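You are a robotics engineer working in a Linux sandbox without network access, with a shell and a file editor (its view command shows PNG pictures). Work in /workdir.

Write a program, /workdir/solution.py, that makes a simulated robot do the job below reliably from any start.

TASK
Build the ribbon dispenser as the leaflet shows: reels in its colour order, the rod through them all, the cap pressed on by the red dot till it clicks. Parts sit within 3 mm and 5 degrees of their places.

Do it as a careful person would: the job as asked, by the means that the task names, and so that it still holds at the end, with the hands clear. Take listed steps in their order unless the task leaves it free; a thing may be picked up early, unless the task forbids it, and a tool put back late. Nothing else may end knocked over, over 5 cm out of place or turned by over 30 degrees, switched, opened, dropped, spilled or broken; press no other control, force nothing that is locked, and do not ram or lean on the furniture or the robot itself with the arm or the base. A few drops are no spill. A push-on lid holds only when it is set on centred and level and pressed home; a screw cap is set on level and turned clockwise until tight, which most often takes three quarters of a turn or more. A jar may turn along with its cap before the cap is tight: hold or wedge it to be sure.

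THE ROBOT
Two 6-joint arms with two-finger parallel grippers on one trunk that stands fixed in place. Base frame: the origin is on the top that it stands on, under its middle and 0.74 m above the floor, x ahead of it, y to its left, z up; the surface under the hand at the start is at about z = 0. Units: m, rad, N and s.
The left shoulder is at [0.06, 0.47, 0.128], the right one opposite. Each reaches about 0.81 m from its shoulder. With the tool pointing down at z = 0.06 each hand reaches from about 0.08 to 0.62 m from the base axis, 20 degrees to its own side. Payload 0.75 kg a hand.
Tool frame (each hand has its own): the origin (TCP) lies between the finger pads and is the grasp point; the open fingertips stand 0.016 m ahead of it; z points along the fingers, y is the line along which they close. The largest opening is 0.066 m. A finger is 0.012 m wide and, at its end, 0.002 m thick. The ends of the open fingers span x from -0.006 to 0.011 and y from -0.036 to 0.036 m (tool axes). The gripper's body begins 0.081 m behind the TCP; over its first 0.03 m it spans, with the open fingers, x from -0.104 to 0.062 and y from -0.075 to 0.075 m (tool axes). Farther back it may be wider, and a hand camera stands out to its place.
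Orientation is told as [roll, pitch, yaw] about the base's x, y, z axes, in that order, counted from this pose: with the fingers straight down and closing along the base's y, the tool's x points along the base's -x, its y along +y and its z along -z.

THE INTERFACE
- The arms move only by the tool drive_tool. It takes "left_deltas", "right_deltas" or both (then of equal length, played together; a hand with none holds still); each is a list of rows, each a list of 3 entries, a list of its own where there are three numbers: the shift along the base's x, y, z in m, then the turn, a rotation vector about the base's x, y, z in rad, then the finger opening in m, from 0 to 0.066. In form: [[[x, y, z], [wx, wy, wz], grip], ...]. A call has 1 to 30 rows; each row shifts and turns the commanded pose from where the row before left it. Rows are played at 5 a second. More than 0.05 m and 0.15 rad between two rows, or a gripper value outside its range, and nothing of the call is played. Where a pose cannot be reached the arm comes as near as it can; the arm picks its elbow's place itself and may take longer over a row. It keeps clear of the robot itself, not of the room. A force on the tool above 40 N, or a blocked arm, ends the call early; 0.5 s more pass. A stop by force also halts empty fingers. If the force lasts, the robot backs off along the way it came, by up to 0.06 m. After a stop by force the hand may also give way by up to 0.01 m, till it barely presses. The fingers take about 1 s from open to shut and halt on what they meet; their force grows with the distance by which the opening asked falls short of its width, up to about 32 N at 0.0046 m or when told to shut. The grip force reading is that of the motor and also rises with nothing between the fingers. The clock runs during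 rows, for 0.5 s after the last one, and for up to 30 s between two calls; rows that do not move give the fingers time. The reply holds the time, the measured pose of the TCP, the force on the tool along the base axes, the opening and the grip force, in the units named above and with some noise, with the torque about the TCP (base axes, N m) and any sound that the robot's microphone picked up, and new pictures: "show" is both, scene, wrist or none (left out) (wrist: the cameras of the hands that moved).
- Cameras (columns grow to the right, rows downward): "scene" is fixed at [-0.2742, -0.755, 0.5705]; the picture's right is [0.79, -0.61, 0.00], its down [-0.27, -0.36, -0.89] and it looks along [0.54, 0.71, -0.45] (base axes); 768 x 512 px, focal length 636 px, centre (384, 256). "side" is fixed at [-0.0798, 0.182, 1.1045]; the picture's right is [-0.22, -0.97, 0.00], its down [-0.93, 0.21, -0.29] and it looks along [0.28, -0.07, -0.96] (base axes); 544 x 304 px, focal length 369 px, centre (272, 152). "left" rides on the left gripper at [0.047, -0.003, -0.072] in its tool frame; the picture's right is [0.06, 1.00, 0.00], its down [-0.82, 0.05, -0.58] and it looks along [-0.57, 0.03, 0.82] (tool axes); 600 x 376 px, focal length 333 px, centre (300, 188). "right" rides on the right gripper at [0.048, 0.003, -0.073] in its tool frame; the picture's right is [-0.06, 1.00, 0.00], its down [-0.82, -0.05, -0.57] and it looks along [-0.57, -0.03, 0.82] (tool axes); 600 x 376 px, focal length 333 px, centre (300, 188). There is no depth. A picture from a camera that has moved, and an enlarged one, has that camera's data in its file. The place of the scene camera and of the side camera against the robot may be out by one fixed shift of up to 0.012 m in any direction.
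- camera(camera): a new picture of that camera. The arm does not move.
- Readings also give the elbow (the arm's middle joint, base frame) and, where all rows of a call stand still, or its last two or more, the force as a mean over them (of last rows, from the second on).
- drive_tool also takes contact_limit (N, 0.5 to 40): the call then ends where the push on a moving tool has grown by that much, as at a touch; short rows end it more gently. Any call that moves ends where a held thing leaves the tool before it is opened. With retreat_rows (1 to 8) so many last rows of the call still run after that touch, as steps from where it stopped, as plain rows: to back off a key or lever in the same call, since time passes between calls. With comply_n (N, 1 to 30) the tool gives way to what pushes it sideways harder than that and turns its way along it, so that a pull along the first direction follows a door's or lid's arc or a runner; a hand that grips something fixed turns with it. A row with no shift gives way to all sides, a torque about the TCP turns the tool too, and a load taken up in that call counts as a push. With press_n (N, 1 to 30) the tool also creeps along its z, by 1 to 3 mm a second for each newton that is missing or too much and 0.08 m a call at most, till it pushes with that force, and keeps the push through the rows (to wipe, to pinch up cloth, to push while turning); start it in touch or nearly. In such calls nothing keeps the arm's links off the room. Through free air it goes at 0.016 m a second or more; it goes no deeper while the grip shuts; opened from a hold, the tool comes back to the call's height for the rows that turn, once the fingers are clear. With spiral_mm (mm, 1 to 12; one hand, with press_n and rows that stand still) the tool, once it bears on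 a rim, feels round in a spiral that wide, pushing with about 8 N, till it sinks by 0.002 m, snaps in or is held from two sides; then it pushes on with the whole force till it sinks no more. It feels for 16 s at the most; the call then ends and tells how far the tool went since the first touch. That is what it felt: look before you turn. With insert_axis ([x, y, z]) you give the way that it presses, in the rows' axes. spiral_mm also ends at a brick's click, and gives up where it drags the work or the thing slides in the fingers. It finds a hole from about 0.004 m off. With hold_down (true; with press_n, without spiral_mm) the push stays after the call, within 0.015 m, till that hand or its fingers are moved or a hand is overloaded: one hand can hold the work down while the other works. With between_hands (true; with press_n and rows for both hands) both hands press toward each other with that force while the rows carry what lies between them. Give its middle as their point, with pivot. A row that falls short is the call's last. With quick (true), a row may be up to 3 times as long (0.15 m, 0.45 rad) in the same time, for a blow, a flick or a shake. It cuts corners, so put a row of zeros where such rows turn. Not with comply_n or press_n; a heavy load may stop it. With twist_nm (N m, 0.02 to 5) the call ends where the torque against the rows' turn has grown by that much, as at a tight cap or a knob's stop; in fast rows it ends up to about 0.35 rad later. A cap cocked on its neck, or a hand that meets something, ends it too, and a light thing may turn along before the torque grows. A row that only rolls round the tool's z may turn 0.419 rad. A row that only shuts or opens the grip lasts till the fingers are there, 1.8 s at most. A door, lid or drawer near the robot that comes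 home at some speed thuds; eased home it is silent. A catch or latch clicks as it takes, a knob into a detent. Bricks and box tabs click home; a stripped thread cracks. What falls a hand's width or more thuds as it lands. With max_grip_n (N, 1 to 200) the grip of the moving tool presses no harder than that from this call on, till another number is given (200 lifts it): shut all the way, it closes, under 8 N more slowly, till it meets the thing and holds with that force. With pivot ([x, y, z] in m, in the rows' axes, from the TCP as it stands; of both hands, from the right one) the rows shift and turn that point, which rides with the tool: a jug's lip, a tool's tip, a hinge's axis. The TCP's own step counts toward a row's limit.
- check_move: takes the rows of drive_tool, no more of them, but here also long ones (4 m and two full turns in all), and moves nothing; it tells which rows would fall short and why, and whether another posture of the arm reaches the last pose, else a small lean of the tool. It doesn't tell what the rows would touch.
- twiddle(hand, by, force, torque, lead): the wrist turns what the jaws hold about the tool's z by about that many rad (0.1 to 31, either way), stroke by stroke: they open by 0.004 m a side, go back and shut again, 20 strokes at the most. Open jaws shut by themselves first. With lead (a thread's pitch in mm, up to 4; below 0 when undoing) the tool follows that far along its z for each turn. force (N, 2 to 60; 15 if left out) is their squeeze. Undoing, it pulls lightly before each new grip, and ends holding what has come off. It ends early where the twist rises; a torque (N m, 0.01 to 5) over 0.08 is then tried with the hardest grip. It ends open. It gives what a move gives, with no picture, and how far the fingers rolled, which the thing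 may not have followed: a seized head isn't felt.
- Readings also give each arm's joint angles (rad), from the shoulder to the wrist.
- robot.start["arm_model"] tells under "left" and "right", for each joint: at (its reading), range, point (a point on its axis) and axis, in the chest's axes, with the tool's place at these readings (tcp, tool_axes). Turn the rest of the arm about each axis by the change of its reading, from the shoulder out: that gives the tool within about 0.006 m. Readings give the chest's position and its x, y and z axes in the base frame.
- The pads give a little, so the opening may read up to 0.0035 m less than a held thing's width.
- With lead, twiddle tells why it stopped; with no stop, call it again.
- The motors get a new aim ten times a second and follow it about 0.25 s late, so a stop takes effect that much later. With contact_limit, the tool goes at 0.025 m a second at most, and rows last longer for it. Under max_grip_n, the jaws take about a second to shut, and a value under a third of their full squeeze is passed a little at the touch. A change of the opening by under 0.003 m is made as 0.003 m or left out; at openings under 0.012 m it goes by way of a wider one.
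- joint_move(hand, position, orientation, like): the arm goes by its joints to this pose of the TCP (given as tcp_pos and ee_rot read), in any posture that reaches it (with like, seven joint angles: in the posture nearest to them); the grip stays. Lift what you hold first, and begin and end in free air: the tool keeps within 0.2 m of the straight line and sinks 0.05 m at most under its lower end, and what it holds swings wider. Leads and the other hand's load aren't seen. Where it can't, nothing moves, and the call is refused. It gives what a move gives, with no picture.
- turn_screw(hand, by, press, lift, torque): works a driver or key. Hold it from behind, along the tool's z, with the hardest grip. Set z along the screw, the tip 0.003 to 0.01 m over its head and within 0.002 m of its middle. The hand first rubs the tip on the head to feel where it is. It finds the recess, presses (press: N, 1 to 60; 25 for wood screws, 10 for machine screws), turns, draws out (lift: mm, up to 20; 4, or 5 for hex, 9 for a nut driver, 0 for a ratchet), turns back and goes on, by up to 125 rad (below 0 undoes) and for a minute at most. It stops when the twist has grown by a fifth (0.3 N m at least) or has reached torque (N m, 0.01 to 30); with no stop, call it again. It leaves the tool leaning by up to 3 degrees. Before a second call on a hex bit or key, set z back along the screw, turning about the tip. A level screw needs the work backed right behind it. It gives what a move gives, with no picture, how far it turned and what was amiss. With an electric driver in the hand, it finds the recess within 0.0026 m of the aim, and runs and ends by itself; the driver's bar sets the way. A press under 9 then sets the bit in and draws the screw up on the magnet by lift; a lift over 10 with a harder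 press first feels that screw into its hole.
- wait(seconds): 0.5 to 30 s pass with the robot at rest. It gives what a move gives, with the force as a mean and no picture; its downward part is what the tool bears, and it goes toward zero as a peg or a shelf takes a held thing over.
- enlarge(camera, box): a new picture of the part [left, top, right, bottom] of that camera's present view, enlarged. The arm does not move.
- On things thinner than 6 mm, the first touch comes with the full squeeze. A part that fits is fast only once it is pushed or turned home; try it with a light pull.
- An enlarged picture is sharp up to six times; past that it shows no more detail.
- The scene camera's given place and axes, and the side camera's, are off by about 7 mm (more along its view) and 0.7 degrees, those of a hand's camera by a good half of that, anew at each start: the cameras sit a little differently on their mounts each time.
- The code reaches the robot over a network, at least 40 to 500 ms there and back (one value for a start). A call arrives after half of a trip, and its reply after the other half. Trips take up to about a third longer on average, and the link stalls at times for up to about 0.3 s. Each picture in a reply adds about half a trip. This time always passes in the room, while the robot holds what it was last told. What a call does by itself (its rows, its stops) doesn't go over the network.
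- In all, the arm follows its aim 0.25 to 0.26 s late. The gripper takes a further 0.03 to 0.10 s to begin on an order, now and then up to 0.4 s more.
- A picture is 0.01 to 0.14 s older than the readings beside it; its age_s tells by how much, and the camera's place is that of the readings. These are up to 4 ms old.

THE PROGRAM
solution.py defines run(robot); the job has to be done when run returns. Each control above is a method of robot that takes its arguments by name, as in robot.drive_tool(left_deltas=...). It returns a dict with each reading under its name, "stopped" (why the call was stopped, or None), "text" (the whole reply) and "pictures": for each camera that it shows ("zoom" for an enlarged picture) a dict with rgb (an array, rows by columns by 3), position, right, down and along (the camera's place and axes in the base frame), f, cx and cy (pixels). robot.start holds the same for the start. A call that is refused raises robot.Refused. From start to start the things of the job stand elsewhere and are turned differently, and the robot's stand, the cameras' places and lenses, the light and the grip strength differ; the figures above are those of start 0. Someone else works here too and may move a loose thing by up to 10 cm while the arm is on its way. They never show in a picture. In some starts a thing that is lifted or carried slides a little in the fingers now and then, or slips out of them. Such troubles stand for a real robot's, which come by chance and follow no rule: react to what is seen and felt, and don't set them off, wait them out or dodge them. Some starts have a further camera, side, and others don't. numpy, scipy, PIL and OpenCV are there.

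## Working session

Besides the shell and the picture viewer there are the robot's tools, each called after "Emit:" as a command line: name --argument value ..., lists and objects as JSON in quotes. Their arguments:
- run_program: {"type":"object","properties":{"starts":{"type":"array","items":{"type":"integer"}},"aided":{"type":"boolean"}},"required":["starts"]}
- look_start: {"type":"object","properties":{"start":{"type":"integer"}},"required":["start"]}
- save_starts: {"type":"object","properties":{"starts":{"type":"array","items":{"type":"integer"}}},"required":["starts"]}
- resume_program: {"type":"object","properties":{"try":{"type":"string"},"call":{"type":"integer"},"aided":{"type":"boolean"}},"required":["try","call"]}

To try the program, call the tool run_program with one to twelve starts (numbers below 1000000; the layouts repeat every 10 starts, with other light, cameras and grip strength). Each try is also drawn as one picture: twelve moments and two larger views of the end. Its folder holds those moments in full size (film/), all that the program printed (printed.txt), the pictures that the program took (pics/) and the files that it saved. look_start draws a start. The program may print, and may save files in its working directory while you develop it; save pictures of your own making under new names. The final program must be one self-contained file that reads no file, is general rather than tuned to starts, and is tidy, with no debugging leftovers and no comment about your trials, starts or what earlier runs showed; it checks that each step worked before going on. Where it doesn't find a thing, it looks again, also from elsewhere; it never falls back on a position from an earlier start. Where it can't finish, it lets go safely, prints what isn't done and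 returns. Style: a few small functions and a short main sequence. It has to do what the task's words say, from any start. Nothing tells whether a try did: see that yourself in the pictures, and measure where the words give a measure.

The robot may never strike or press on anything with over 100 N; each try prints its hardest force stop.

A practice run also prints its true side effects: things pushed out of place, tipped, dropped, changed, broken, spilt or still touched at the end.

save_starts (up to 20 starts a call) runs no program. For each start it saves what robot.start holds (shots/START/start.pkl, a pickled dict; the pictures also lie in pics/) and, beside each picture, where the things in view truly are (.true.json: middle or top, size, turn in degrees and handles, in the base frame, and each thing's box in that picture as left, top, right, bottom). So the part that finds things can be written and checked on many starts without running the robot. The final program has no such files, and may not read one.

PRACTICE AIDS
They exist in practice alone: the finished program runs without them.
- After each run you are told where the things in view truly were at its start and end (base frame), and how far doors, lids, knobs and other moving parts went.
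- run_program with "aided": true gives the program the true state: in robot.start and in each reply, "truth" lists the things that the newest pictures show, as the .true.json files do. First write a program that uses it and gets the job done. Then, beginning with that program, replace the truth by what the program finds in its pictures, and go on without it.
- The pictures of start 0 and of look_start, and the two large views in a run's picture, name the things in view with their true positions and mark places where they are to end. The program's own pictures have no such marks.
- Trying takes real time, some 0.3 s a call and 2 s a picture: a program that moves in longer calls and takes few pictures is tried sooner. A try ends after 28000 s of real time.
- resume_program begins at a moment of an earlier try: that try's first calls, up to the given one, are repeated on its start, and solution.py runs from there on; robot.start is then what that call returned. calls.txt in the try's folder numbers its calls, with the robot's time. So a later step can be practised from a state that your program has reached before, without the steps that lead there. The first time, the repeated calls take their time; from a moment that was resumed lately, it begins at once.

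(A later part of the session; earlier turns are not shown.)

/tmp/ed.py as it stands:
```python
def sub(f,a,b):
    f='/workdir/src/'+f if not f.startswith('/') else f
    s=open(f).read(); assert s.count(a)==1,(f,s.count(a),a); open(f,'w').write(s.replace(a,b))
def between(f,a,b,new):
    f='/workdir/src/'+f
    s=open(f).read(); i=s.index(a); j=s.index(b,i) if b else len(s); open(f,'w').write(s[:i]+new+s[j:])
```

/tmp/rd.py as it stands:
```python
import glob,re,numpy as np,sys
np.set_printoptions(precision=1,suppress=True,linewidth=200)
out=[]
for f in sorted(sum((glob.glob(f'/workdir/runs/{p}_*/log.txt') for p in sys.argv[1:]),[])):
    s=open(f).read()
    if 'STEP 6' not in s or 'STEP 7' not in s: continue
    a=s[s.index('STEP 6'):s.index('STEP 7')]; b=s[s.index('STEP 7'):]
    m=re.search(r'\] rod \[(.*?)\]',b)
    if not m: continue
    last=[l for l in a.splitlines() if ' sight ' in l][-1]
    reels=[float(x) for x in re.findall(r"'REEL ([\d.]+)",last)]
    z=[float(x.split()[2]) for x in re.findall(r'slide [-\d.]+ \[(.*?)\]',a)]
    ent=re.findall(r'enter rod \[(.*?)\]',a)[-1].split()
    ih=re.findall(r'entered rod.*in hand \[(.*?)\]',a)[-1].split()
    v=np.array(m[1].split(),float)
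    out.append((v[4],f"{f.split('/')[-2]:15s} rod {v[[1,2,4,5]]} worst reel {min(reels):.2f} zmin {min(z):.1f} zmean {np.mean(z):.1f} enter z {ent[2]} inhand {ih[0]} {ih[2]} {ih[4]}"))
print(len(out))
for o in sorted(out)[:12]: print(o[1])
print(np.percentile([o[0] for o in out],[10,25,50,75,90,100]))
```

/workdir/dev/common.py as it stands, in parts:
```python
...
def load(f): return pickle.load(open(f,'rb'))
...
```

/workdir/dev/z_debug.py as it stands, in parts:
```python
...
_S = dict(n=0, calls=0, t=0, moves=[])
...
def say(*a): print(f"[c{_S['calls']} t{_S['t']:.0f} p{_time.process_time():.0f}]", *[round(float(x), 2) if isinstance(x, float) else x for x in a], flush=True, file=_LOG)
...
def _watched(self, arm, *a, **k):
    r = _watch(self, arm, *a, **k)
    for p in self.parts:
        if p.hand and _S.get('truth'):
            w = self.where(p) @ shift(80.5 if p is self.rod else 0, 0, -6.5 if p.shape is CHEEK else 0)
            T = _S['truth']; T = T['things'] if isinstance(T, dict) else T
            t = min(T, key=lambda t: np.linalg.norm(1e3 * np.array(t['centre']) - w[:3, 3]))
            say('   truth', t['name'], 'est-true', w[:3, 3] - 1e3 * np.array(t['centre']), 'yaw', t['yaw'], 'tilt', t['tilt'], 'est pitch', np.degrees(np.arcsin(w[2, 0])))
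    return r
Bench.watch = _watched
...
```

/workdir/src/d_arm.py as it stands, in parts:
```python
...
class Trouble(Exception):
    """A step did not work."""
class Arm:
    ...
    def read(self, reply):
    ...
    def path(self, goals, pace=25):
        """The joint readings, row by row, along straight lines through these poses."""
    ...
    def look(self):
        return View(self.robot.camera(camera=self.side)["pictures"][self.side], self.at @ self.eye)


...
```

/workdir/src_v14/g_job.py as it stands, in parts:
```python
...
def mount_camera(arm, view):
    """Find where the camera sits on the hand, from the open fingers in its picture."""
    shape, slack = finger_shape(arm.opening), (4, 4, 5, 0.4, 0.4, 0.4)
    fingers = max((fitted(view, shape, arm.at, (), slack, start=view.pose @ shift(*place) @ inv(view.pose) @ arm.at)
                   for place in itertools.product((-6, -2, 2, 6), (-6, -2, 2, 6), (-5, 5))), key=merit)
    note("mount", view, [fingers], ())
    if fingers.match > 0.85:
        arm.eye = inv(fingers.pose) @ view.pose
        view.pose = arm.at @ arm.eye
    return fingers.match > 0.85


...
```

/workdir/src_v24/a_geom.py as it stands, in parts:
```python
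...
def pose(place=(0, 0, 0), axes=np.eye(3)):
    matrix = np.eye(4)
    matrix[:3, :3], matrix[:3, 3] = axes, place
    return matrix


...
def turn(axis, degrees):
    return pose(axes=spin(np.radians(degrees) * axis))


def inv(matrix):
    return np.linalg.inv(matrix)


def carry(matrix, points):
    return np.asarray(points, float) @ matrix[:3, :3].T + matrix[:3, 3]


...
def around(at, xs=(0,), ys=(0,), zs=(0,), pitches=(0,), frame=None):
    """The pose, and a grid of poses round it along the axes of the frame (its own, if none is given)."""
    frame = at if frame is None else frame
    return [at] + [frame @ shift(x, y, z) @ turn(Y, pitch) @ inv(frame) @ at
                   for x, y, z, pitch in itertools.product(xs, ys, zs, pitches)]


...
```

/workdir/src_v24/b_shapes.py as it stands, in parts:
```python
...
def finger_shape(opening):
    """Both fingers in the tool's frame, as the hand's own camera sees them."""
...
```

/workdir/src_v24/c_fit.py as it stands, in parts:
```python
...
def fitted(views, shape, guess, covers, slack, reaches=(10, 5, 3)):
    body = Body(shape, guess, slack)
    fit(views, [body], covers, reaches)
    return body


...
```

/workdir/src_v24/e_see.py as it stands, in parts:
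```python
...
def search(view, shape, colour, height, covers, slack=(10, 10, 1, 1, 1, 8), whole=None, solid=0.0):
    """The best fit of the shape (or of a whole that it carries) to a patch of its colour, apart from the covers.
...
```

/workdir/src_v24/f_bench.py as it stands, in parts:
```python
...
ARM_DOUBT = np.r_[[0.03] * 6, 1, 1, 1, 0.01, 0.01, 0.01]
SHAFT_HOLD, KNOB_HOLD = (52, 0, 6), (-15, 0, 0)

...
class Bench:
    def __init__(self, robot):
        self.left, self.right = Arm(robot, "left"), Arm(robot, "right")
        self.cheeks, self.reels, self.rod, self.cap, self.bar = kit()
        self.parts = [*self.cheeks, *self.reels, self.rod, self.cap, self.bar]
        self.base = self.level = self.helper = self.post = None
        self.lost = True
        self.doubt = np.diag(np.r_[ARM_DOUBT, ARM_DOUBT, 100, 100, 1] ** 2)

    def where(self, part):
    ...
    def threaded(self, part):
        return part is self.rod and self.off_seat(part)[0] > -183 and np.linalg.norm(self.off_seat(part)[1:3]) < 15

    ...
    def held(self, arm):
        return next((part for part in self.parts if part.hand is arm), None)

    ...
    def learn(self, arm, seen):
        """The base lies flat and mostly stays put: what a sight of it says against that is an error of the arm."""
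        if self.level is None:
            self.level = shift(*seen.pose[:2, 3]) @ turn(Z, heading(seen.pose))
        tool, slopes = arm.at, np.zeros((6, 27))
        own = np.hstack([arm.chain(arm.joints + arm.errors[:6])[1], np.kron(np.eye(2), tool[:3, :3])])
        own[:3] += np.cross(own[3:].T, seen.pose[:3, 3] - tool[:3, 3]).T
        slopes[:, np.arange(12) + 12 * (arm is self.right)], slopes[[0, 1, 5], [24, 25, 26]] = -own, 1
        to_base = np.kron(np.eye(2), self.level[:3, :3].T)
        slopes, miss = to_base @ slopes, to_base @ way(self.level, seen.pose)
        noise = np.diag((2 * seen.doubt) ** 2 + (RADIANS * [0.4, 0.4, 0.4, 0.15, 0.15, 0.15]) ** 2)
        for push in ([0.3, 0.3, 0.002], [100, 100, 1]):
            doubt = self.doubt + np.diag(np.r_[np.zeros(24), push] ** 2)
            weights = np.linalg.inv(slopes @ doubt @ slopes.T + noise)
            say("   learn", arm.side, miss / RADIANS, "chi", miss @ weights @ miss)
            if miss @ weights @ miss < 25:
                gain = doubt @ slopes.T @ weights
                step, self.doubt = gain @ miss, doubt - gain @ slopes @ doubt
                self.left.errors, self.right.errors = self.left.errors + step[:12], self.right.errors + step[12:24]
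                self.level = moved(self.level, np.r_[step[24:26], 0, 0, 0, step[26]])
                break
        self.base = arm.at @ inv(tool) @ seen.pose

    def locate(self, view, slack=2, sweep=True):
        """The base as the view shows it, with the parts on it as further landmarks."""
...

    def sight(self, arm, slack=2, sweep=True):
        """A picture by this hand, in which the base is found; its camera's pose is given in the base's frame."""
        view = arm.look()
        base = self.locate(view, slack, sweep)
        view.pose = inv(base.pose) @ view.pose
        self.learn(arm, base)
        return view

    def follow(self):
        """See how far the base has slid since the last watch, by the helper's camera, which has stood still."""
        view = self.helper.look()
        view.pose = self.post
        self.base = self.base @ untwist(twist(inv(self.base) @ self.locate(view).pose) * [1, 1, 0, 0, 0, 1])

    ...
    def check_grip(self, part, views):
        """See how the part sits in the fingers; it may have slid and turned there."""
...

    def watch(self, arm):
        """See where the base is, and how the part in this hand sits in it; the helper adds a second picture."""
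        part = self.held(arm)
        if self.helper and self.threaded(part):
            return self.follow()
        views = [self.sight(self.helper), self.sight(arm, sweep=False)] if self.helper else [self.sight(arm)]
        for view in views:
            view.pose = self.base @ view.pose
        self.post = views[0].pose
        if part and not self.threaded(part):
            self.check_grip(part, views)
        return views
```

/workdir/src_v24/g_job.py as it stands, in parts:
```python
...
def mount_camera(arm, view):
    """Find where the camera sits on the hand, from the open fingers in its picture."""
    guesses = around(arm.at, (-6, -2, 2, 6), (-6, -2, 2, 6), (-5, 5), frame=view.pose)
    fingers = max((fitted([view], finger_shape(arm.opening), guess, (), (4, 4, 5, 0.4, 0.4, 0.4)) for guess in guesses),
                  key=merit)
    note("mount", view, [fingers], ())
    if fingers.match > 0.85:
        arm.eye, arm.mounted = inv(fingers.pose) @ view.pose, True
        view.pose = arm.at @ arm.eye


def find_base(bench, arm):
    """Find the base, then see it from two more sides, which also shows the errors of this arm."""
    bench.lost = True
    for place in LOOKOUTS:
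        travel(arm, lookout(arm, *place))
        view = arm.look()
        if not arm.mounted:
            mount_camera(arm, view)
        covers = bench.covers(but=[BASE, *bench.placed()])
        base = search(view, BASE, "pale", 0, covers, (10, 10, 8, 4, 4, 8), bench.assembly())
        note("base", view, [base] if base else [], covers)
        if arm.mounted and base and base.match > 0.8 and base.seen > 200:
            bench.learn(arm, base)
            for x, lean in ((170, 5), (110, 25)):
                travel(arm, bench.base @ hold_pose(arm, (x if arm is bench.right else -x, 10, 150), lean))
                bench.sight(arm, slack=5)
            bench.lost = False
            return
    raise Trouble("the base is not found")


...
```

```bash
cd /workdir; python3 - <<'E'
import glob,re,numpy as np
np.set_printoptions(precision=1,suppress=True,linewidth=200)
v=[]
for f in sorted(glob.glob('runs/03[3-8]_*/log.txt')):
    s=open(f).read()
    m=re.search(r'learn left \[(.*?)\] chi ([\d.]+)',s)
    if m:
        x=np.array(m[1].split(),float); v.append((np.hypot(*x[:2]),float(m[2])))
v=np.array(v); print(len(v), np.sort(v[:,0])[-15:], np.sort(v[:,1])[-10:])
E
sed -n '/STEP 6/,/STEP 8/p' runs/038_start1016/log.txt | grep -v learn | cut -c1-230 | head -90
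```

```text
54 [26.6 26.7 26.7 27.  28.5 28.9 29.1 29.4 31.1 38.9 40.1 40.3 42.4 42.7 46.3] [ 7.9  8.1  8.4  8.5  9.8 10.2 10.8 15.9 16.4 17.2]
[c262 t408 p58] STEP 6 call 262
[c265 t413 p60] #90 rest ['ROD_REST 0.90/143 [-0.  -0.   0.  -0.2  0.1 -0. ]']
[c265 t413 p60] #91 rod ['ROD 0.92/131 [ 0.8 -1.1 -0.1  0.1  0.1  0. ]']
[c266 t413 p60] hold (52, 0, 6) 15 0 margin 10
[c269 t420 p60] #92 pick rest ['ROD_REST 0.97/188 [-0.7  1.9 -1.6  0.3 -0.6 -0.7]']
[c269 t420 p60] #93 pick rod [-3.4  2.2 -2.3  0.4 -0.7 -0.7] z 22.0 ['ROD 0.99/123 [-2.5 -0.6  0.2  0.1 -0.   0. ]']
[c277 t434 p60] grip 6.7 [ 0.07  0.39  0.13 -0.16 -0.09 -0.05]
[c282 t445 p60] helper right 210 [296.7   -9.77 204.74]
[c285 t449 p61] #94 sight [ 0.6 -2.4  1.  -0.3 -0.4  0.1] ['BASE 0.96/216 [ 0.1  0.5  1.   0.2  0.2 -0. ]', 'CHEEK 0.98/45', 'CHEEK 0.96/72', 'REEL 0.97/120', 'REEL 0.97/130', 'REEL 0.98/135', 'REEL 0.92/104']
[c286 t449 p61] #95 sight [-0.1  0.6 -0.9  0.   0.4 -0.2] ['BASE 1.00/8 [-0.1  0.6 -0.9  0.   0.4 -0.2]', 'CHEEK 1.00/24', 'CHEEK 0.99/34', 'REEL 0.96/76', 'REEL 0.96/99', 'REEL 0.89/96', 'REEL 0.96/87']
[c286 t449 p61] #96 measure rod [ 1.9 -0.   3.1  0.   1.   0.1] ['ROD 0.96/161 [ 1.9 -0.   3.1  0.   1.   0.1]']
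[c286 t449 p61] #97 measure rod [ 1.9 -0.   3.1  0.   1.   0.1] ['ROD 0.96/161 [ 1.9 -0.   3.1  0.   1.   0.1]']
[c288 t452 p61] #98 sight [ 0.4 -0.7  0.4 -0.  -0.5  0.2] ['BASE 0.94/215 [ 0.1  0.2  0.5  0.3  0.1 -0. ]', 'CHEEK 0.94/45', 'CHEEK 0.97/72', 'REEL 0.96/120', 'REEL 0.97/129', 'REEL 0.97/134', 'REEL 0.92/105']
[c289 t452 p61] #99 sight [-0.3  0.9  0.5 -0.1  0.2  0.1] ['BASE 1.00/18 [-0.3  0.9  0.5 -0.1  0.2  0.1]', 'CHEEK 0.89/28', 'CHEEK 0.00/0', 'REEL 0.97/10', 'REEL 0.00/0', 'REEL 0.00/0', 'REEL 0.00/0']
[c289 t452 p61] #100 measure rod [ 1.  -0.1  0.2 -0.  -0.5  0.1] ['ROD 0.94/159 [ 1.  -0.1  0.2 -0.  -0.5  0.1]']
[c289 t452 p62] #101 measure rod [ 1.  -0.1  0.2 -0.  -0.5  0.1] ['ROD 0.94/159 [ 1.  -0.1  0.2 -0.  -0.5  0.1]']
[c289 t452 p62] line up rod [-222.    0.    0.] [ 0.53  2.05  0.95 -0.1  -0.26 -0.34] in hand [  48.14   -0.13  -10.06   -0.27 -164.52    0.04]
[c291 t455 p62] #102 sight [ 0.6 -1.1 -0.8 -0.  -0.2 -0.1] ['BASE 0.95/215 [ 0.1  0.4  0.9  0.2  0.2 -0. ]', 'CHEEK 0.99/45', 'CHEEK 0.97/72', 'REEL 0.97/119', 'REEL 0.96/129', 'REEL 0.98/134', 'REEL 0.91/105']
[c292 t455 p62] #103 sight [ 0.2  0.7  1.1 -0.1  0.   0.1] ['BASE 1.00/19 [ 0.2  0.7  1.1 -0.1  0.   0.1]', 'CHEEK 0.86/19', 'CHEEK 0.00/0', 'REEL 1.00/4', 'REEL 0.00/0', 'REEL 0.00/0', 'REEL 0.00/0']
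[c292 t455 p62] #104 measure rod [ 0.5 -0.   0.3 -0.   0.4  0. ] ['ROD 0.95/156 [ 0.5 -0.   0.3 -0.   0.4  0. ]']
[c292 t455 p62] #105 measure rod [ 0.5 -0.   0.3 -0.   0.4  0. ] ['ROD 0.95/156 [ 0.5 -0.   0.3 -0.   0.4  0. ]']
[c292 t455 p62] line up rod [-222.    0.    0.] [ 0.44 -0.24  0.47  0.09  0.7   0.03] in hand [  47.63   -0.15  -10.19   -0.3  -164.09    0.04]
[c295 t459 p62] #106 sight [ 0.3 -0.7 -1.   0.1 -0.2 -0. ] ['BASE 0.94/215 [ 0.1  0.3  0.6  0.3  0.  -0. ]', 'CHEEK 0.97/45', 'CHEEK 0.97/72', 'REEL 0.96/120', 'REEL 0.96/129', 'REEL 0.98/133', 'REEL 0.91/106']
[c296 t459 p63] #107 sight [-0.1  1.   1.  -0.2  0.  -0.2] ['BASE 1.00/15 [-0.1  1.   1.  -0.2  0.  -0.2]', 'CHEEK 0.99/34', 'CHEEK 0.00/0', 'REEL 0.98/28', 'REEL 0.96/7', 'REEL 0.00/0', 'REEL 0.00/0']
[c296 t459 p63] #108 measure rod [-0.8 -0.  -0.  -0.   0.1 -0. ] ['ROD 0.96/146 [-0.8 -0.  -0.  -0.   0.1 -0. ]']
[c296 t459 p63] #109 measure rod [-0.8 -0.  -0.  -0.   0.1 -0. ] ['ROD 0.96/146 [-0.8 -0.  -0.  -0.   0.1 -0. ]']
[c296 t459 p63] line up rod [-190.    0.    0.] [-0.93 -1.21  0.31  0.19  0.14  0.36] in hand [  48.37   -0.16  -10.39   -0.29 -163.94    0.04]
[c300 t465 p63] #110 sight [ 0.6 -1.4 -1.8  0.1 -0.1  0.2] ['BASE 0.95/214 [ 0.1  0.3  0.6  0.3  0.  -0. ]', 'CHEEK 0.98/44', 'CHEEK 0.96/72', 'REEL 0.97/120', 'REEL 0.96/129', 'REEL 0.98/133', 'REEL 0.93/107']
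[c301 t465 p63] #111 sight [ 0.1  1.5  1.   0.   0.2 -0.4] ['BASE 1.00/15 [ 0.1  1.5  1.   0.   0.2 -0.4]', 'CHEEK 0.97/38', 'CHEEK 0.00/0', 'REEL 0.96/33', 'REEL 0.99/11', 'REEL 0.65/1', 'REEL 0.00/0']
[c301 t465 p63] #112 measure rod [-2.  -0.1  0.6  0.  -0.   0. ] ['ROD 0.94/148 [-2.  -0.1  0.6  0.  -0.   0. ]']
[c301 t465 p63] #113 measure rod [-2.  -0.1  0.6  0.  -0.   0. ] ['ROD 0.94/148 [-2.  -0.1  0.6  0.  -0.   0. ]']
[c301 t465 p63] line up rod [-190.    0.    0.] [-2.62 -1.04  0.77  0.28 -0.22  0.24] in hand [  50.11   -0.24  -11.49   -0.35 -163.95    0.05]
[c305 t470 p64] #114 sight [ 0.3 -1.6 -1.4  0.  -0.3  0.4] ['BASE 0.96/214 [ 0.1  0.2  0.4  0.3  0.1 -0. ]', 'CHEEK 1.00/44', 'CHEEK 0.96/72', 'REEL 0.97/120', 'REEL 0.97/129', 'REEL 0.98/132', 'REEL 0.93/109']
[c306 t470 p64] #115 sight [-0.5  2.   1.5 -0.1  0.1  0.1] ['BASE 1.00/15 [-0.5  2.   1.5 -0.1  0.1  0.1]', 'CHEEK 0.97/28', 'CHEEK 0.00/0', 'REEL 0.99/20', 'REEL 0.96/7', 'REEL 0.00/0', 'REEL 0.00/0']
[c306 t470 p64] #116 measure rod [-0.4 -0.  -0.5 -0.  -0.3  0. ] ['ROD 0.98/146 [-0.4 -0.  -0.5 -0.  -0.3  0. ]']
[c306 t470 p64] #117 measure rod [-0.4 -0.  -0.5 -0.  -0.3  0. ] ['ROD 0.98/146 [-0.4 -0.  -0.5 -0.  -0.3  0. ]']
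[c306 t470 p64] line up rod [-190.    0.    0.] [-0.13  2.25 -0.48  0.08  0.05 -0.5 ] in hand [  50.63   -0.27  -11.12   -0.41 -164.2     0.06]
[c307 t473 p64] enter rod [-176.79    1.2    -0.8     0.13   -0.08   -0.32] [ 0.  -0.2 -3.6]
[c308 t473 p64] #118 sight [ 0.  -0.4 -0.7 -0.2  0.1 -0. ] ['BASE 0.95/215 [ 0.1  0.6  1.2  0.3  0.2 -0.1]', 'CHEEK 0.99/45', 'CHEEK 0.97/72', 'REEL 0.97/118', 'REEL 0.96/129', 'REEL 0.97/142', 'REEL 0.92/109']
[c308 t473 p64] entered rod [-176.82    1.59   -0.8     0.13   -0.08   -0.31] in hand [  50.63   -0.27  -11.12   -0.41 -164.2     0.06]
[c309 t475 p64] slide -176.82 [-176.34    0.97    0.9    -0.08    0.13    0.13] [ 2.  -2.4 -1.9]
[c310 t475 p65] #119 sight [ 0.1  0.  -0.7 -0.1  0.1 -0. ] ['BASE 0.94/215 [ 0.1  0.6  1.1  0.2  0.2 -0. ]', 'CHEEK 1.00/44', 'CHEEK 0.95/72', 'REEL 0.99/119', 'REEL 0.97/129', 'REEL 0.96/141', 'REEL 0.92/110']
[c310 t475 p65] slid -176.82 [-176.41    0.76    0.9    -0.08    0.13    0.17]
[c311 t478 p65] slide -162.94 [-162.29   -0.35    0.78    0.06    0.22   -0.04] [ 2.  -0.4 -0.9]
[c312 t478 p65] #120 sight [ 0.1 -0.2 -1.  -0.2  0.   0. ] ['BASE 0.95/215 [ 0.1  0.7  1.2  0.2  0.2 -0.1]', 'CHEEK 1.00/44', 'CHEEK 0.96/72', 'REEL 0.98/118', 'REEL 0.97/129', 'REEL 0.97/142', 'REEL 0.92/111']
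[c312 t478 p65] slid -162.94 [-162.36   -0.06    0.78    0.06    0.22   -0.07]
[c313 t480 p65] slide -149.05 [-148.9    -0.12    0.04    0.11    0.23   -0.26] [ 0.   0.4 -3.3]
[c314 t480 p66] #121 sight [ 0.1  0.3 -0.7 -0.  -0.1  0. ] ['BASE 0.95/215 [0.2 0.9 1.5 0.4 0.1 0. ]', 'CHEEK 1.00/44', 'CHEEK 0.96/72', 'REEL 0.96/119', 'REEL 0.97/129', 'REEL 0.97/141', 'REEL 0.93/111']
[c314 t480 p66] slid -149.05 [-149.02   -0.19    0.04    0.11    0.23   -0.3 ]
[c315 t483 p66] slide -135.17 [-134.52   -0.31    0.18    0.03    0.19   -0.3 ] [-2.5  0.2 -1.8]
[c316 t483 p66] #122 sight [-0.  -0.2 -1.1 -0.2  0.  -0. ] ['BASE 0.95/215 [ 0.1  0.6  1.2  0.3  0.2 -0.1]', 'CHEEK 1.00/44', 'CHEEK 0.96/72', 'REEL 0.97/119', 'REEL 0.97/129', 'REEL 0.97/142', 'REEL 0.91/111']
[c316 t483 p66] slid -135.17 [-134.47   -0.2     0.18    0.03    0.19   -0.27]
[c317 t485 p66] slide -121.28 [-121.67   -0.      0.62    0.08    0.38    0.33] [ 0.2  2.4 -1.8]
[c318 t485 p66] #123 sight [ 0.1  0.1 -1.1 -0.1 -0.  -0. ] ['BASE 0.95/215 [ 0.1  0.4  0.7  0.3  0.1 -0. ]', 'CHEEK 0.99/44', 'CHEEK 0.96/72', 'REEL 0.97/118', 'REEL 0.97/129', 'REEL 0.97/142', 'REEL 0.92/111']
[c318 t485 p66] slid -121.28 [-121.73   -0.16    0.62    0.08    0.38    0.35]
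[c319 t488 p66] slide -107.4 [-106.61   -0.62    0.56    0.01    0.31   -0.06] [ 0.8 -1.9 -0.2]
[c320 t488 p67] #124 sight [ 0.  -0.1 -1.2 -0.1 -0.   0.1] ['BASE 0.95/215 [ 0.1  0.6  1.2  0.3  0.2 -0.1]', 'CHEEK 1.00/44', 'CHEEK 0.97/72', 'REEL 0.97/119', 'REEL 0.96/129', 'REEL 0.97/142', 'REEL 0.91/111']
[c320 t488 p67] slid -107.4 [-106.63   -0.31    0.56    0.01    0.31   -0.11]
[c321 t490 p67] slide -93.51 [-93.01   0.37   0.72  -0.02   0.23  -0.29] [-1.2  0.7 -0.4]
[c322 t490 p67] #125 sight [ 0.   0.  -1.2 -0.1 -0.  -0. ] ['BASE 0.96/215 [ 0.1  0.5  0.9  0.2  0.1 -0.1]', 'CHEEK 0.98/44', 'CHEEK 0.97/72', 'REEL 0.93/118', 'REEL 0.97/133', 'REEL 0.96/137', 'REEL 0.92/111']
[c322 t490 p67] slid -93.51 [-93.03   0.29   0.72  -0.02   0.23  -0.27]
[c323 t492 p67] slide -79.63 [-79.6   -0.07   0.97  -0.02   0.4    0.13] [-2.8  0.2  0.3]
[c324 t492 p76] #126 sight [ 0.2  0.4 -0.7  0.1 -0.1  0. ] ['BASE 0.96/217 [ 0.1  0.1  0.1  0.1 -0.   0. ]', 'CHEEK 0.98/45', 'CHEEK 0.96/72', 'REEL 0.93/112', 'REEL 0.97/137', 'REEL 0.42/136', 'REEL 0.93/111']
[c324 t492 p76] slid -79.63 [-79.74  -0.28   0.97  -0.02   0.4    0.08]
[c325 t503 p76] slide -65.74 [-65.21   0.37   1.46   0.01   0.25  -0.03] [ 0.5 -1.6  1.1]
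[c326 t503 p84] #127 sight [ 2.2  0.3  0.4 -0.1  1.4 -0.5] ['BASE 0.83/232 [ 0.1  0.3  0.4  0.2 -0.7  0.4]', 'CHEEK 0.97/45', 'CHEEK 0.90/70', 'REEL 0.91/122', 'REEL 0.51/136', 'REEL 0.38/135', 'REEL 0.86/122']
[c326 t503 p84] slid -65.74 [-67.49  -1.42   1.46   0.01   0.25   0.52]
[c328 t515 p84] STEP 7 call 328
[c331 t519 p94] #128 sight [-2.  -2.9 -3.2 -0.4  0.7  0. ] ['BASE 0.95/225 [-1.2 -0.5 -0.7  0.  -1.1  0.8]', 'CHEEK 0.98/44', 'CHEEK 0.90/69', 'REEL 0.96/111', 'REEL 0.75/143', 'REEL 0.32/124', 'REEL 0.66/130', 'ROD 0.56/54']
[c332 t519 p94] #129 sight [-1.7  1.4  1.5  0.6 -0.3  0. ] ['BASE 0.92/177 [-1.7  1.4  1.5  0.6 -0.3  0. ]', 'CHEEK 0.98/107', 'CHEEK 0.84/26', 'REEL 0.98/138', 'REEL 0.89/124', 'REEL 0.69/96', 'REEL 0.52/90', 'ROD 0.92/132']
[c332 t519 p95] #130 measure rod [ 4.7 -0.1 -6.9 -0.3 -4.1  0.5] ['ROD 0.81/189 [ 4.7 -0.1 -6.9 -0.3 -4.1  0.5]']
[c332 t519 p95] #131 measure rod [ 4.7 -0.1 -6.9 -0.3 -4.1  0.5] ['ROD 0.81/189 [ 4.7 -0.1 -6.9 -0.3 -4.1  0.5]']
[c332 t519 p95] rod [-62.83  -1.51  -5.46  -0.25  -3.86   1.04]
[c338 t540 p95] grip 18.4 [-0.24 -0.74 -0.03 -0.16  0.2   0.08]
[c339 t542 p95] slide -62.83 [-63.88  -0.56   0.38  -0.11   0.42   0.13] [-0.9  0.2 -0.3]
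[c340 t542 p96] #132 sight [ 0.3  0.4  0.2  0.3 -0.9  0.4] ['BASE 0.92/215 [ 0.1  0.3  0.4  0.4 -0.3  0.1]', 'CHEEK 0.98/43', 'CHEEK 0.95/71', 'REEL 0.95/110', 'REEL 0.98/135', 'REEL 0.97/129', 'REEL 0.92/92']
[c340 t542 p96] slid -62.83 [-64.1    0.22   0.38  -0.11   0.42  -0.32]
[c341 t544 p96] slide -47.91 [-47.18   0.67   0.15   0.15   0.43  -0.19] [ 1.7 -5.2  0.3]
[c342 t544 p104] #133 sight [-0.  -0.1  0.1  0.2 -0.9 -0. ] ['BASE 0.92/218 [ 0.1  0.3  0.4  0.4 -0.2  0.1]', 'CHEEK 0.99/44', 'CHEEK 0.97/71', 'REEL 0.95/110', 'REEL 0.98/137', 'REEL 0.96/126', 'REEL 0.84/92']
[c342 t544 p104] slid -47.91 [-47.18   0.65   0.15   0.15   0.43  -0.16]
[c343 t555 p104] slide -33.0 [-33.49  -0.33   0.95   0.11   0.26  -0.15] [-1.7  0.7 -3.6]
[c344 t555 p112] #134 sight [ 0.  -0.2 -0.2  0.2 -0.9  0.1] ['BASE 0.91/216 [ 0.1  0.4  0.6  0.4 -0.2  0.1]', 'CHEEK 0.98/45', 'CHEEK 0.97/71', 'REEL 0.97/109', 'REEL 0.98/136', 'REEL 0.97/125', 'REEL 0.92/91']
[c344 t555 p112] slid -33.0 [-33.49  -0.07   0.95   0.11   0.26  -0.2 ]
[c346 t565 p122] #135 sight [-0.  -0.2 -0.5  0.1 -0.8 -0.1] ['BASE 0.92/219 [ 0.1  0.7  1.2  0.3 -0.1  0.1]', 'CHEEK 1.00/44', 'CHEEK 0.96/71', 'REEL 0.97/109', 'REEL 0.98/137', 'REEL 0.96/125', 'REEL 0.87/90']
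[c346 t565 p122] line up rod [-30.   0.   0.] [ 0.57  0.21  0.45 -0.1  -0.11  0.09] in hand [ -13.87    0.75    5.11   -0.07 -160.2    -0.24]
[c347 t576 p122] enter rod [-18.55   1.05   0.49   0.44  -0.14  -0.51] [1.1 2.6 1.4]
[c348 t576 p131] #136 sight [ 0.  -0.  -0.5  0.1 -0.8  0. ] ['BASE 0.95/207 [ 0.2  1.   1.5  0.5 -0.5  0.3]', 'CHEEK 0.99/42', 'CHEEK 0.42/69', 'REEL 0.96/110', 'REEL 0.98/137', 'REEL 0.97/123', 'REEL 0.89/89']
[c348 t576 p131] entered rod [-18.55   1.14   0.49   0.44  -0.14  -0.54] in hand [ -13.87    0.75    5.11   -0.07 -160.2    -0.24]
[c349 t588 p131] slide -18.55 [-18.26   0.81   0.49   0.17  -0.1   -0.12] [ 0.7 -1.4  0.6]
[c350 t588 p141] #137 sight [-0.2 -0.2 -0.6 -0.2 -0.2 -0.2] ['BASE 0.95/220 [ 0.2  0.4  0.4  0.4 -1.   0.5]', 'CHEEK 0.98/45', 'CHEEK 0.93/69', 'REEL 0.94/109', 'REEL 0.99/137', 'REEL 0.96/122', 'REEL 0.86/99']
```

```bash
cd /workdir; python3 - <<'E'
exec(open('/tmp/ed.py').read())
sub('g_job.py','''    guesses = around(arm.at, (-6, -2, 2, 6), (-6, -2, 2, 6), (-5, 5), frame=view.pose)
    fingers = max((fitted([view], finger_shape(arm.opening), guess, (), (4, 4, 5, 0.4, 0.4, 0.4)) for guess in guesses),
                  key=merit)
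''','''    shape, slack = finger_shape(arm.opening), (4, 4, 5, 0.4, 0.4, 0.4)
    guesses = around(arm.at, (-7, 0, 7), (-7, 0, 7), (-16, -8, 0, 8, 16), frame=view.pose)
    fingers = max((fitted([view], shape, guess, (), slack, (24, 16, 10, 5, 3)) for guess in guesses), key=merit)
''')
sub('f_bench.py','''            self.lost = True
            raise Trouble("the base is not where it was")
''','''            self.lost, self.doubt = True, self.doubt + PUSHED
            raise Trouble("the base is not where it was")
''')
sub('f_bench.py','''SHAFT_HOLD, KNOB''','''NUDGED, PUSHED = (np.diag(np.r_[np.zeros(24), push] ** 2) for push in ([0.3, 0.3, 0.002], [100, 100, 1]))
SHAFT_HOLD, KNOB''')
sub('f_bench.py','''        self.doubt = np.diag(np.r_[ARM_DOUBT, ARM_DOUBT, 100, 100, 1] ** 2)''','''        self.doubt = np.diag(np.r_[ARM_DOUBT, ARM_DOUBT, 0, 0, 0] ** 2) + PUSHED''')
sub('f_bench.py','''        for push in ([0.3, 0.3, 0.002], [100, 100, 1]):
            doubt = self.doubt + np.diag(np.r_[np.zeros(24), push] ** 2)
''','''        for doubt in (self.doubt + NUDGED, self.doubt + PUSHED):
''')
between('f_bench.py','    def sight(self','    def follow(','''    def sight(self, arm, view, slack=2, sweep=True):
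        """Find the base in a picture by this hand. Returns the camera's pose in the base's frame."""
        base = self.locate(view, slack, sweep)
        self.learn(arm, base)
        return inv(base.pose) @ view.pose

''')
between('f_bench.py','    def watch(self',None,'''    def watch(self, arm):
        """See how the part in this hand sits in it, and where the base is; a helper adds a second picture."""
        part = self.held(arm)
        if self.helper and self.threaded(part):
            return self.follow()
        views, posts = [], []
        for hand in (self.helper, arm) if self.helper else (arm,):
            views.append(hand.look())
            if part and not self.helper and not self.threaded(part):
                self.check_grip(part, views)
            posts.append(self.sight(hand, views[-1], sweep=not posts))
        for view, post in zip(views, posts):
            view.pose = self.base @ post
        self.post = views[0].pose
        if part and self.helper:
            self.check_grip(part, views)
        return views
''')
sub('g_job.py','bench.sight(arm, slack=5)','bench.sight(arm, arm.look(), slack=5)')
sub('/workdir/dev/z_debug.py','''            say('   truth', t['name'], 'est-true', w[:3, 3] - 1e3 * np.array(t['centre']), 'yaw', t['yaw'], 'tilt', t['tilt'], 'est pitch', np.degrees(np.arcsin(w[2, 0])))
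''','''            b = [u for u in T if 'base' in u['name']]
            if b: _S['tb'] = b[0]
            b = _S.get('tb')
            if b:
                B = pose(1e3 * np.array(b['centre']) * [1, 1, 0]) @ turn(Z, b['yaw'])
                if B[1, 0] > 0: B = B @ turn(Z, 180)
                say('   truth', t['name'], 'rel est-true', carry(inv(self.base), w[:3, 3]) - carry(inv(B), 1e3 * np.array(t['centre'])), 'tilt', t['tilt'], 'est pitch', np.degrees(np.arcsin((inv(self.base) @ w)[2, 0])), b['centre'], b['yaw'])
''')
E
python3 /tmp/rd.py '03[3-8]' | cut -c1-170; cat dev/t_limit.py; python3 -c "
import json;d=json.load(open('shots/0/pics/000_scene.true.json')) if __import__('os').path.exists('shots/0/pics/000_scene.true.json') else None
print(str(d)[:1500])"; ls shots/0 shots/0/pics
```

```text
44
038_start1016   rod [-1.5 -5.5 -3.9  1. ] worst reel 0.38 zmin 0.0 zmean 0.7 enter z -0.8 inhand 50.63 -11.12 -164.2
038_start4319   rod [ 0.4 -3.8 -3.1  0.1] worst reel 0.95 zmin 0.1 zmean 0.6 enter z 0.02 inhand 49.03 -7.96 -164.97
038_start713    rod [ 0.5 -3.8 -2.7  0. ] worst reel 0.87 zmin -0.9 zmean 0.0 enter z -0.47 inhand 47.86 -2.91 -168.18
034_start138    rod [ 0.1 -3.6 -2.7  0.1] worst reel 0.81 zmin -0.9 zmean -0.0 enter z -1.22 inhand 50.48 -8.41 -166.6
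036_start9      rod [-0.4 -3.6 -2.7  0.2] worst reel 0.84 zmin 0.1 zmean 0.7 enter z -0.32 inhand 47.78 -8.39 -164.38
033_start106    rod [-1.  -3.6 -2.6  0.4] worst reel 0.47 zmin 0.2 zmean 0.7 enter z -0.65 inhand 49.51 -11.25 -165.98
038_start410    rod [-0.3 -3.4 -2.5  0.1] worst reel 0.90 zmin -0.6 zmean 0.3 enter z -1.34 inhand 50.99 -8.24 -164.32
033_start112    rod [-0.4 -3.1 -2.4  0.2] worst reel 0.92 zmin -0.2 zmean 0.5 enter z 0.35 inhand 51.53 -8.25 -165.33
033_start118    rod [-0.3 -3.3 -2.4  0.2] worst reel 0.75 zmin -0.2 zmean 0.4 enter z -0.22 inhand 53.31 -6.51 -166.
034_start115    rod [ 0.  -3.5 -2.4  0.1] worst reel 0.87 zmin -0.3 zmean 0.1 enter z -0.96 inhand 44.24 -5.47 -165.99
034_start128    rod [-0.7 -3.3 -2.4  0.4] worst reel 0.78 zmin -0.9 zmean 0.2 enter z 0.19 inhand 54.21 -6.57 -166.03
033_start213    rod [-0.4 -3.4 -2.3  0.2] worst reel 0.86 zmin -0.1 zmean 0.5 enter z -0.84 inhand 51.12 -4.7 -166.46
[-2.6 -2.3 -2.  -1.6 -1.3 -0.6]
_p2 = persist
def persist(bench, step, arm, part):
    if _S.get('step', -1) + 1 >= LIMIT:
        _save(bench, LIMIT); return False
    return _p2(bench, step, arm, part)
{'time_s': 0.0, 'things': [{'name': 'dispenser base', 'centre': [0.202, 0.037, 0.018], 'size': [0.2, 0.1, 0.035], 'yaw': -94.0, 'tilt': 0, 'foot_top_z': [0.0, 0.035], 'box': [265, 267, 367, 342]}, {'name': 'dispenser cheek', 'centre': [0.211, -0.124, 0.043], 'size': [0.012, 0.056, 0.069], 'yaw': -104.0, 'tilt': 0, 'foot_top_z': [0.008, 0.077], 'box': [360, 303, 397, 344]}, {'name': 'dispenser cheek', 'centre': [0.196, -0.182, 0.043], 'size': [0.012, 0.056, 0.069], 'yaw': -104.0, 'tilt': 0, 'foot_top_z': [0.008, 0.077], 'box': [375, 324, 414, 367]}, {'name': 'red satin reel', 'centre': [0.249, 0.284, 0.038], 'size': [0.024, 0.056, 0.056], 'yaw':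 -61.0, 'tilt': 0, 'foot_top_z': [0.01, 0.066], 'box': [257, 216, 283, 246]}, {'name': 'yellow satin reel', 'centre': [0.19, 0.389, 0.038], 'size': [0.024, 0.056, 0.056], 'yaw': -61.0, 'tilt': 0, 'foot_top_z': [0.01, 0.066], 'box': [207, 207, 234, 235]}, {'name': 'green satin reel', 'centre': [0.278, 0.232, 0.038], 'size': [0.024, 0.056, 0.056], 'yaw': -61.0, 'tilt': 0, 'foot_top_z': [0.01, 0.066], 'box': [284, 221, 309, 251]}, {'name': 'blue satin reel', 'centre': [0.219, 0.336, 0.038], 'size': [0.024, 0.056, 0.056], 'yaw': -61.0, 'tilt': 0, 'foot_top_z': [0.01, 0.066], 'box': [232, 211, 258, 241]}, {'name': 'guide bar', 'centre': [0.171, -0.279, 0.024], 'size': [0.156, 0.018, 0.012], 'yaw': -104.0, 'tilt': 0, 'foot_top_z': [0.018, 0.03], 'box': [395, 361, 441, 415]}, {'name': 'reel rod', 'centre': [0.029, 0.167, 0.024], 'size': [0.022
shots/0:
pics
start.pkl

shots/0/pics:
000_left.json
000_left.png
000_left.true.json
000_right.json
000_right.png
000_right.true.json
000_scene.json
000_scene.png
000_scene.true.json
000_side.json
000_side.png
000_side.true.json
```

```bash
cd /workdir; python3 - <<'E'
exec(open('/tmp/ed.py').read())
between('f_bench.py','    def sight(self','    def follow(','''    def sight(self, arm, slack=2, sweep=True):
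        """A picture by this hand, in which the base is found; its camera's pose is given in the base's frame."""
        view, part = arm.look(), self.held(arm)
        if part and not self.helper and not self.threaded(part):
            self.check_grip(part, [view])
        base = self.locate(view, slack, sweep)
        view.pose = inv(base.pose) @ view.pose
        self.learn(arm, base)
        return view

''')
between('f_bench.py','    def watch(self',None,'''    def watch(self, arm):
        """See where the base is, and how the part in this hand sits in it; the helper adds a second picture."""
        part = self.held(arm)
        if self.helper and self.threaded(part):
            return self.follow()
        views = [self.sight(self.helper), self.sight(arm, sweep=False)] if self.helper else [self.sight(arm)]
        for view in views:
            view.pose = self.base @ view.pose
        self.post = views[0].pose
        if part and self.helper:
            self.check_grip(part, views)
        return views
''')
sub('g_job.py','bench.sight(arm, arm.look(), slack=5)','bench.sight(arm, slack=5)')
E
dev/build.sh; cat dev/t_limit.py >> solution.py; echo "LIMIT = 8" >> solution.py
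```

```text
1455 solution.py
```

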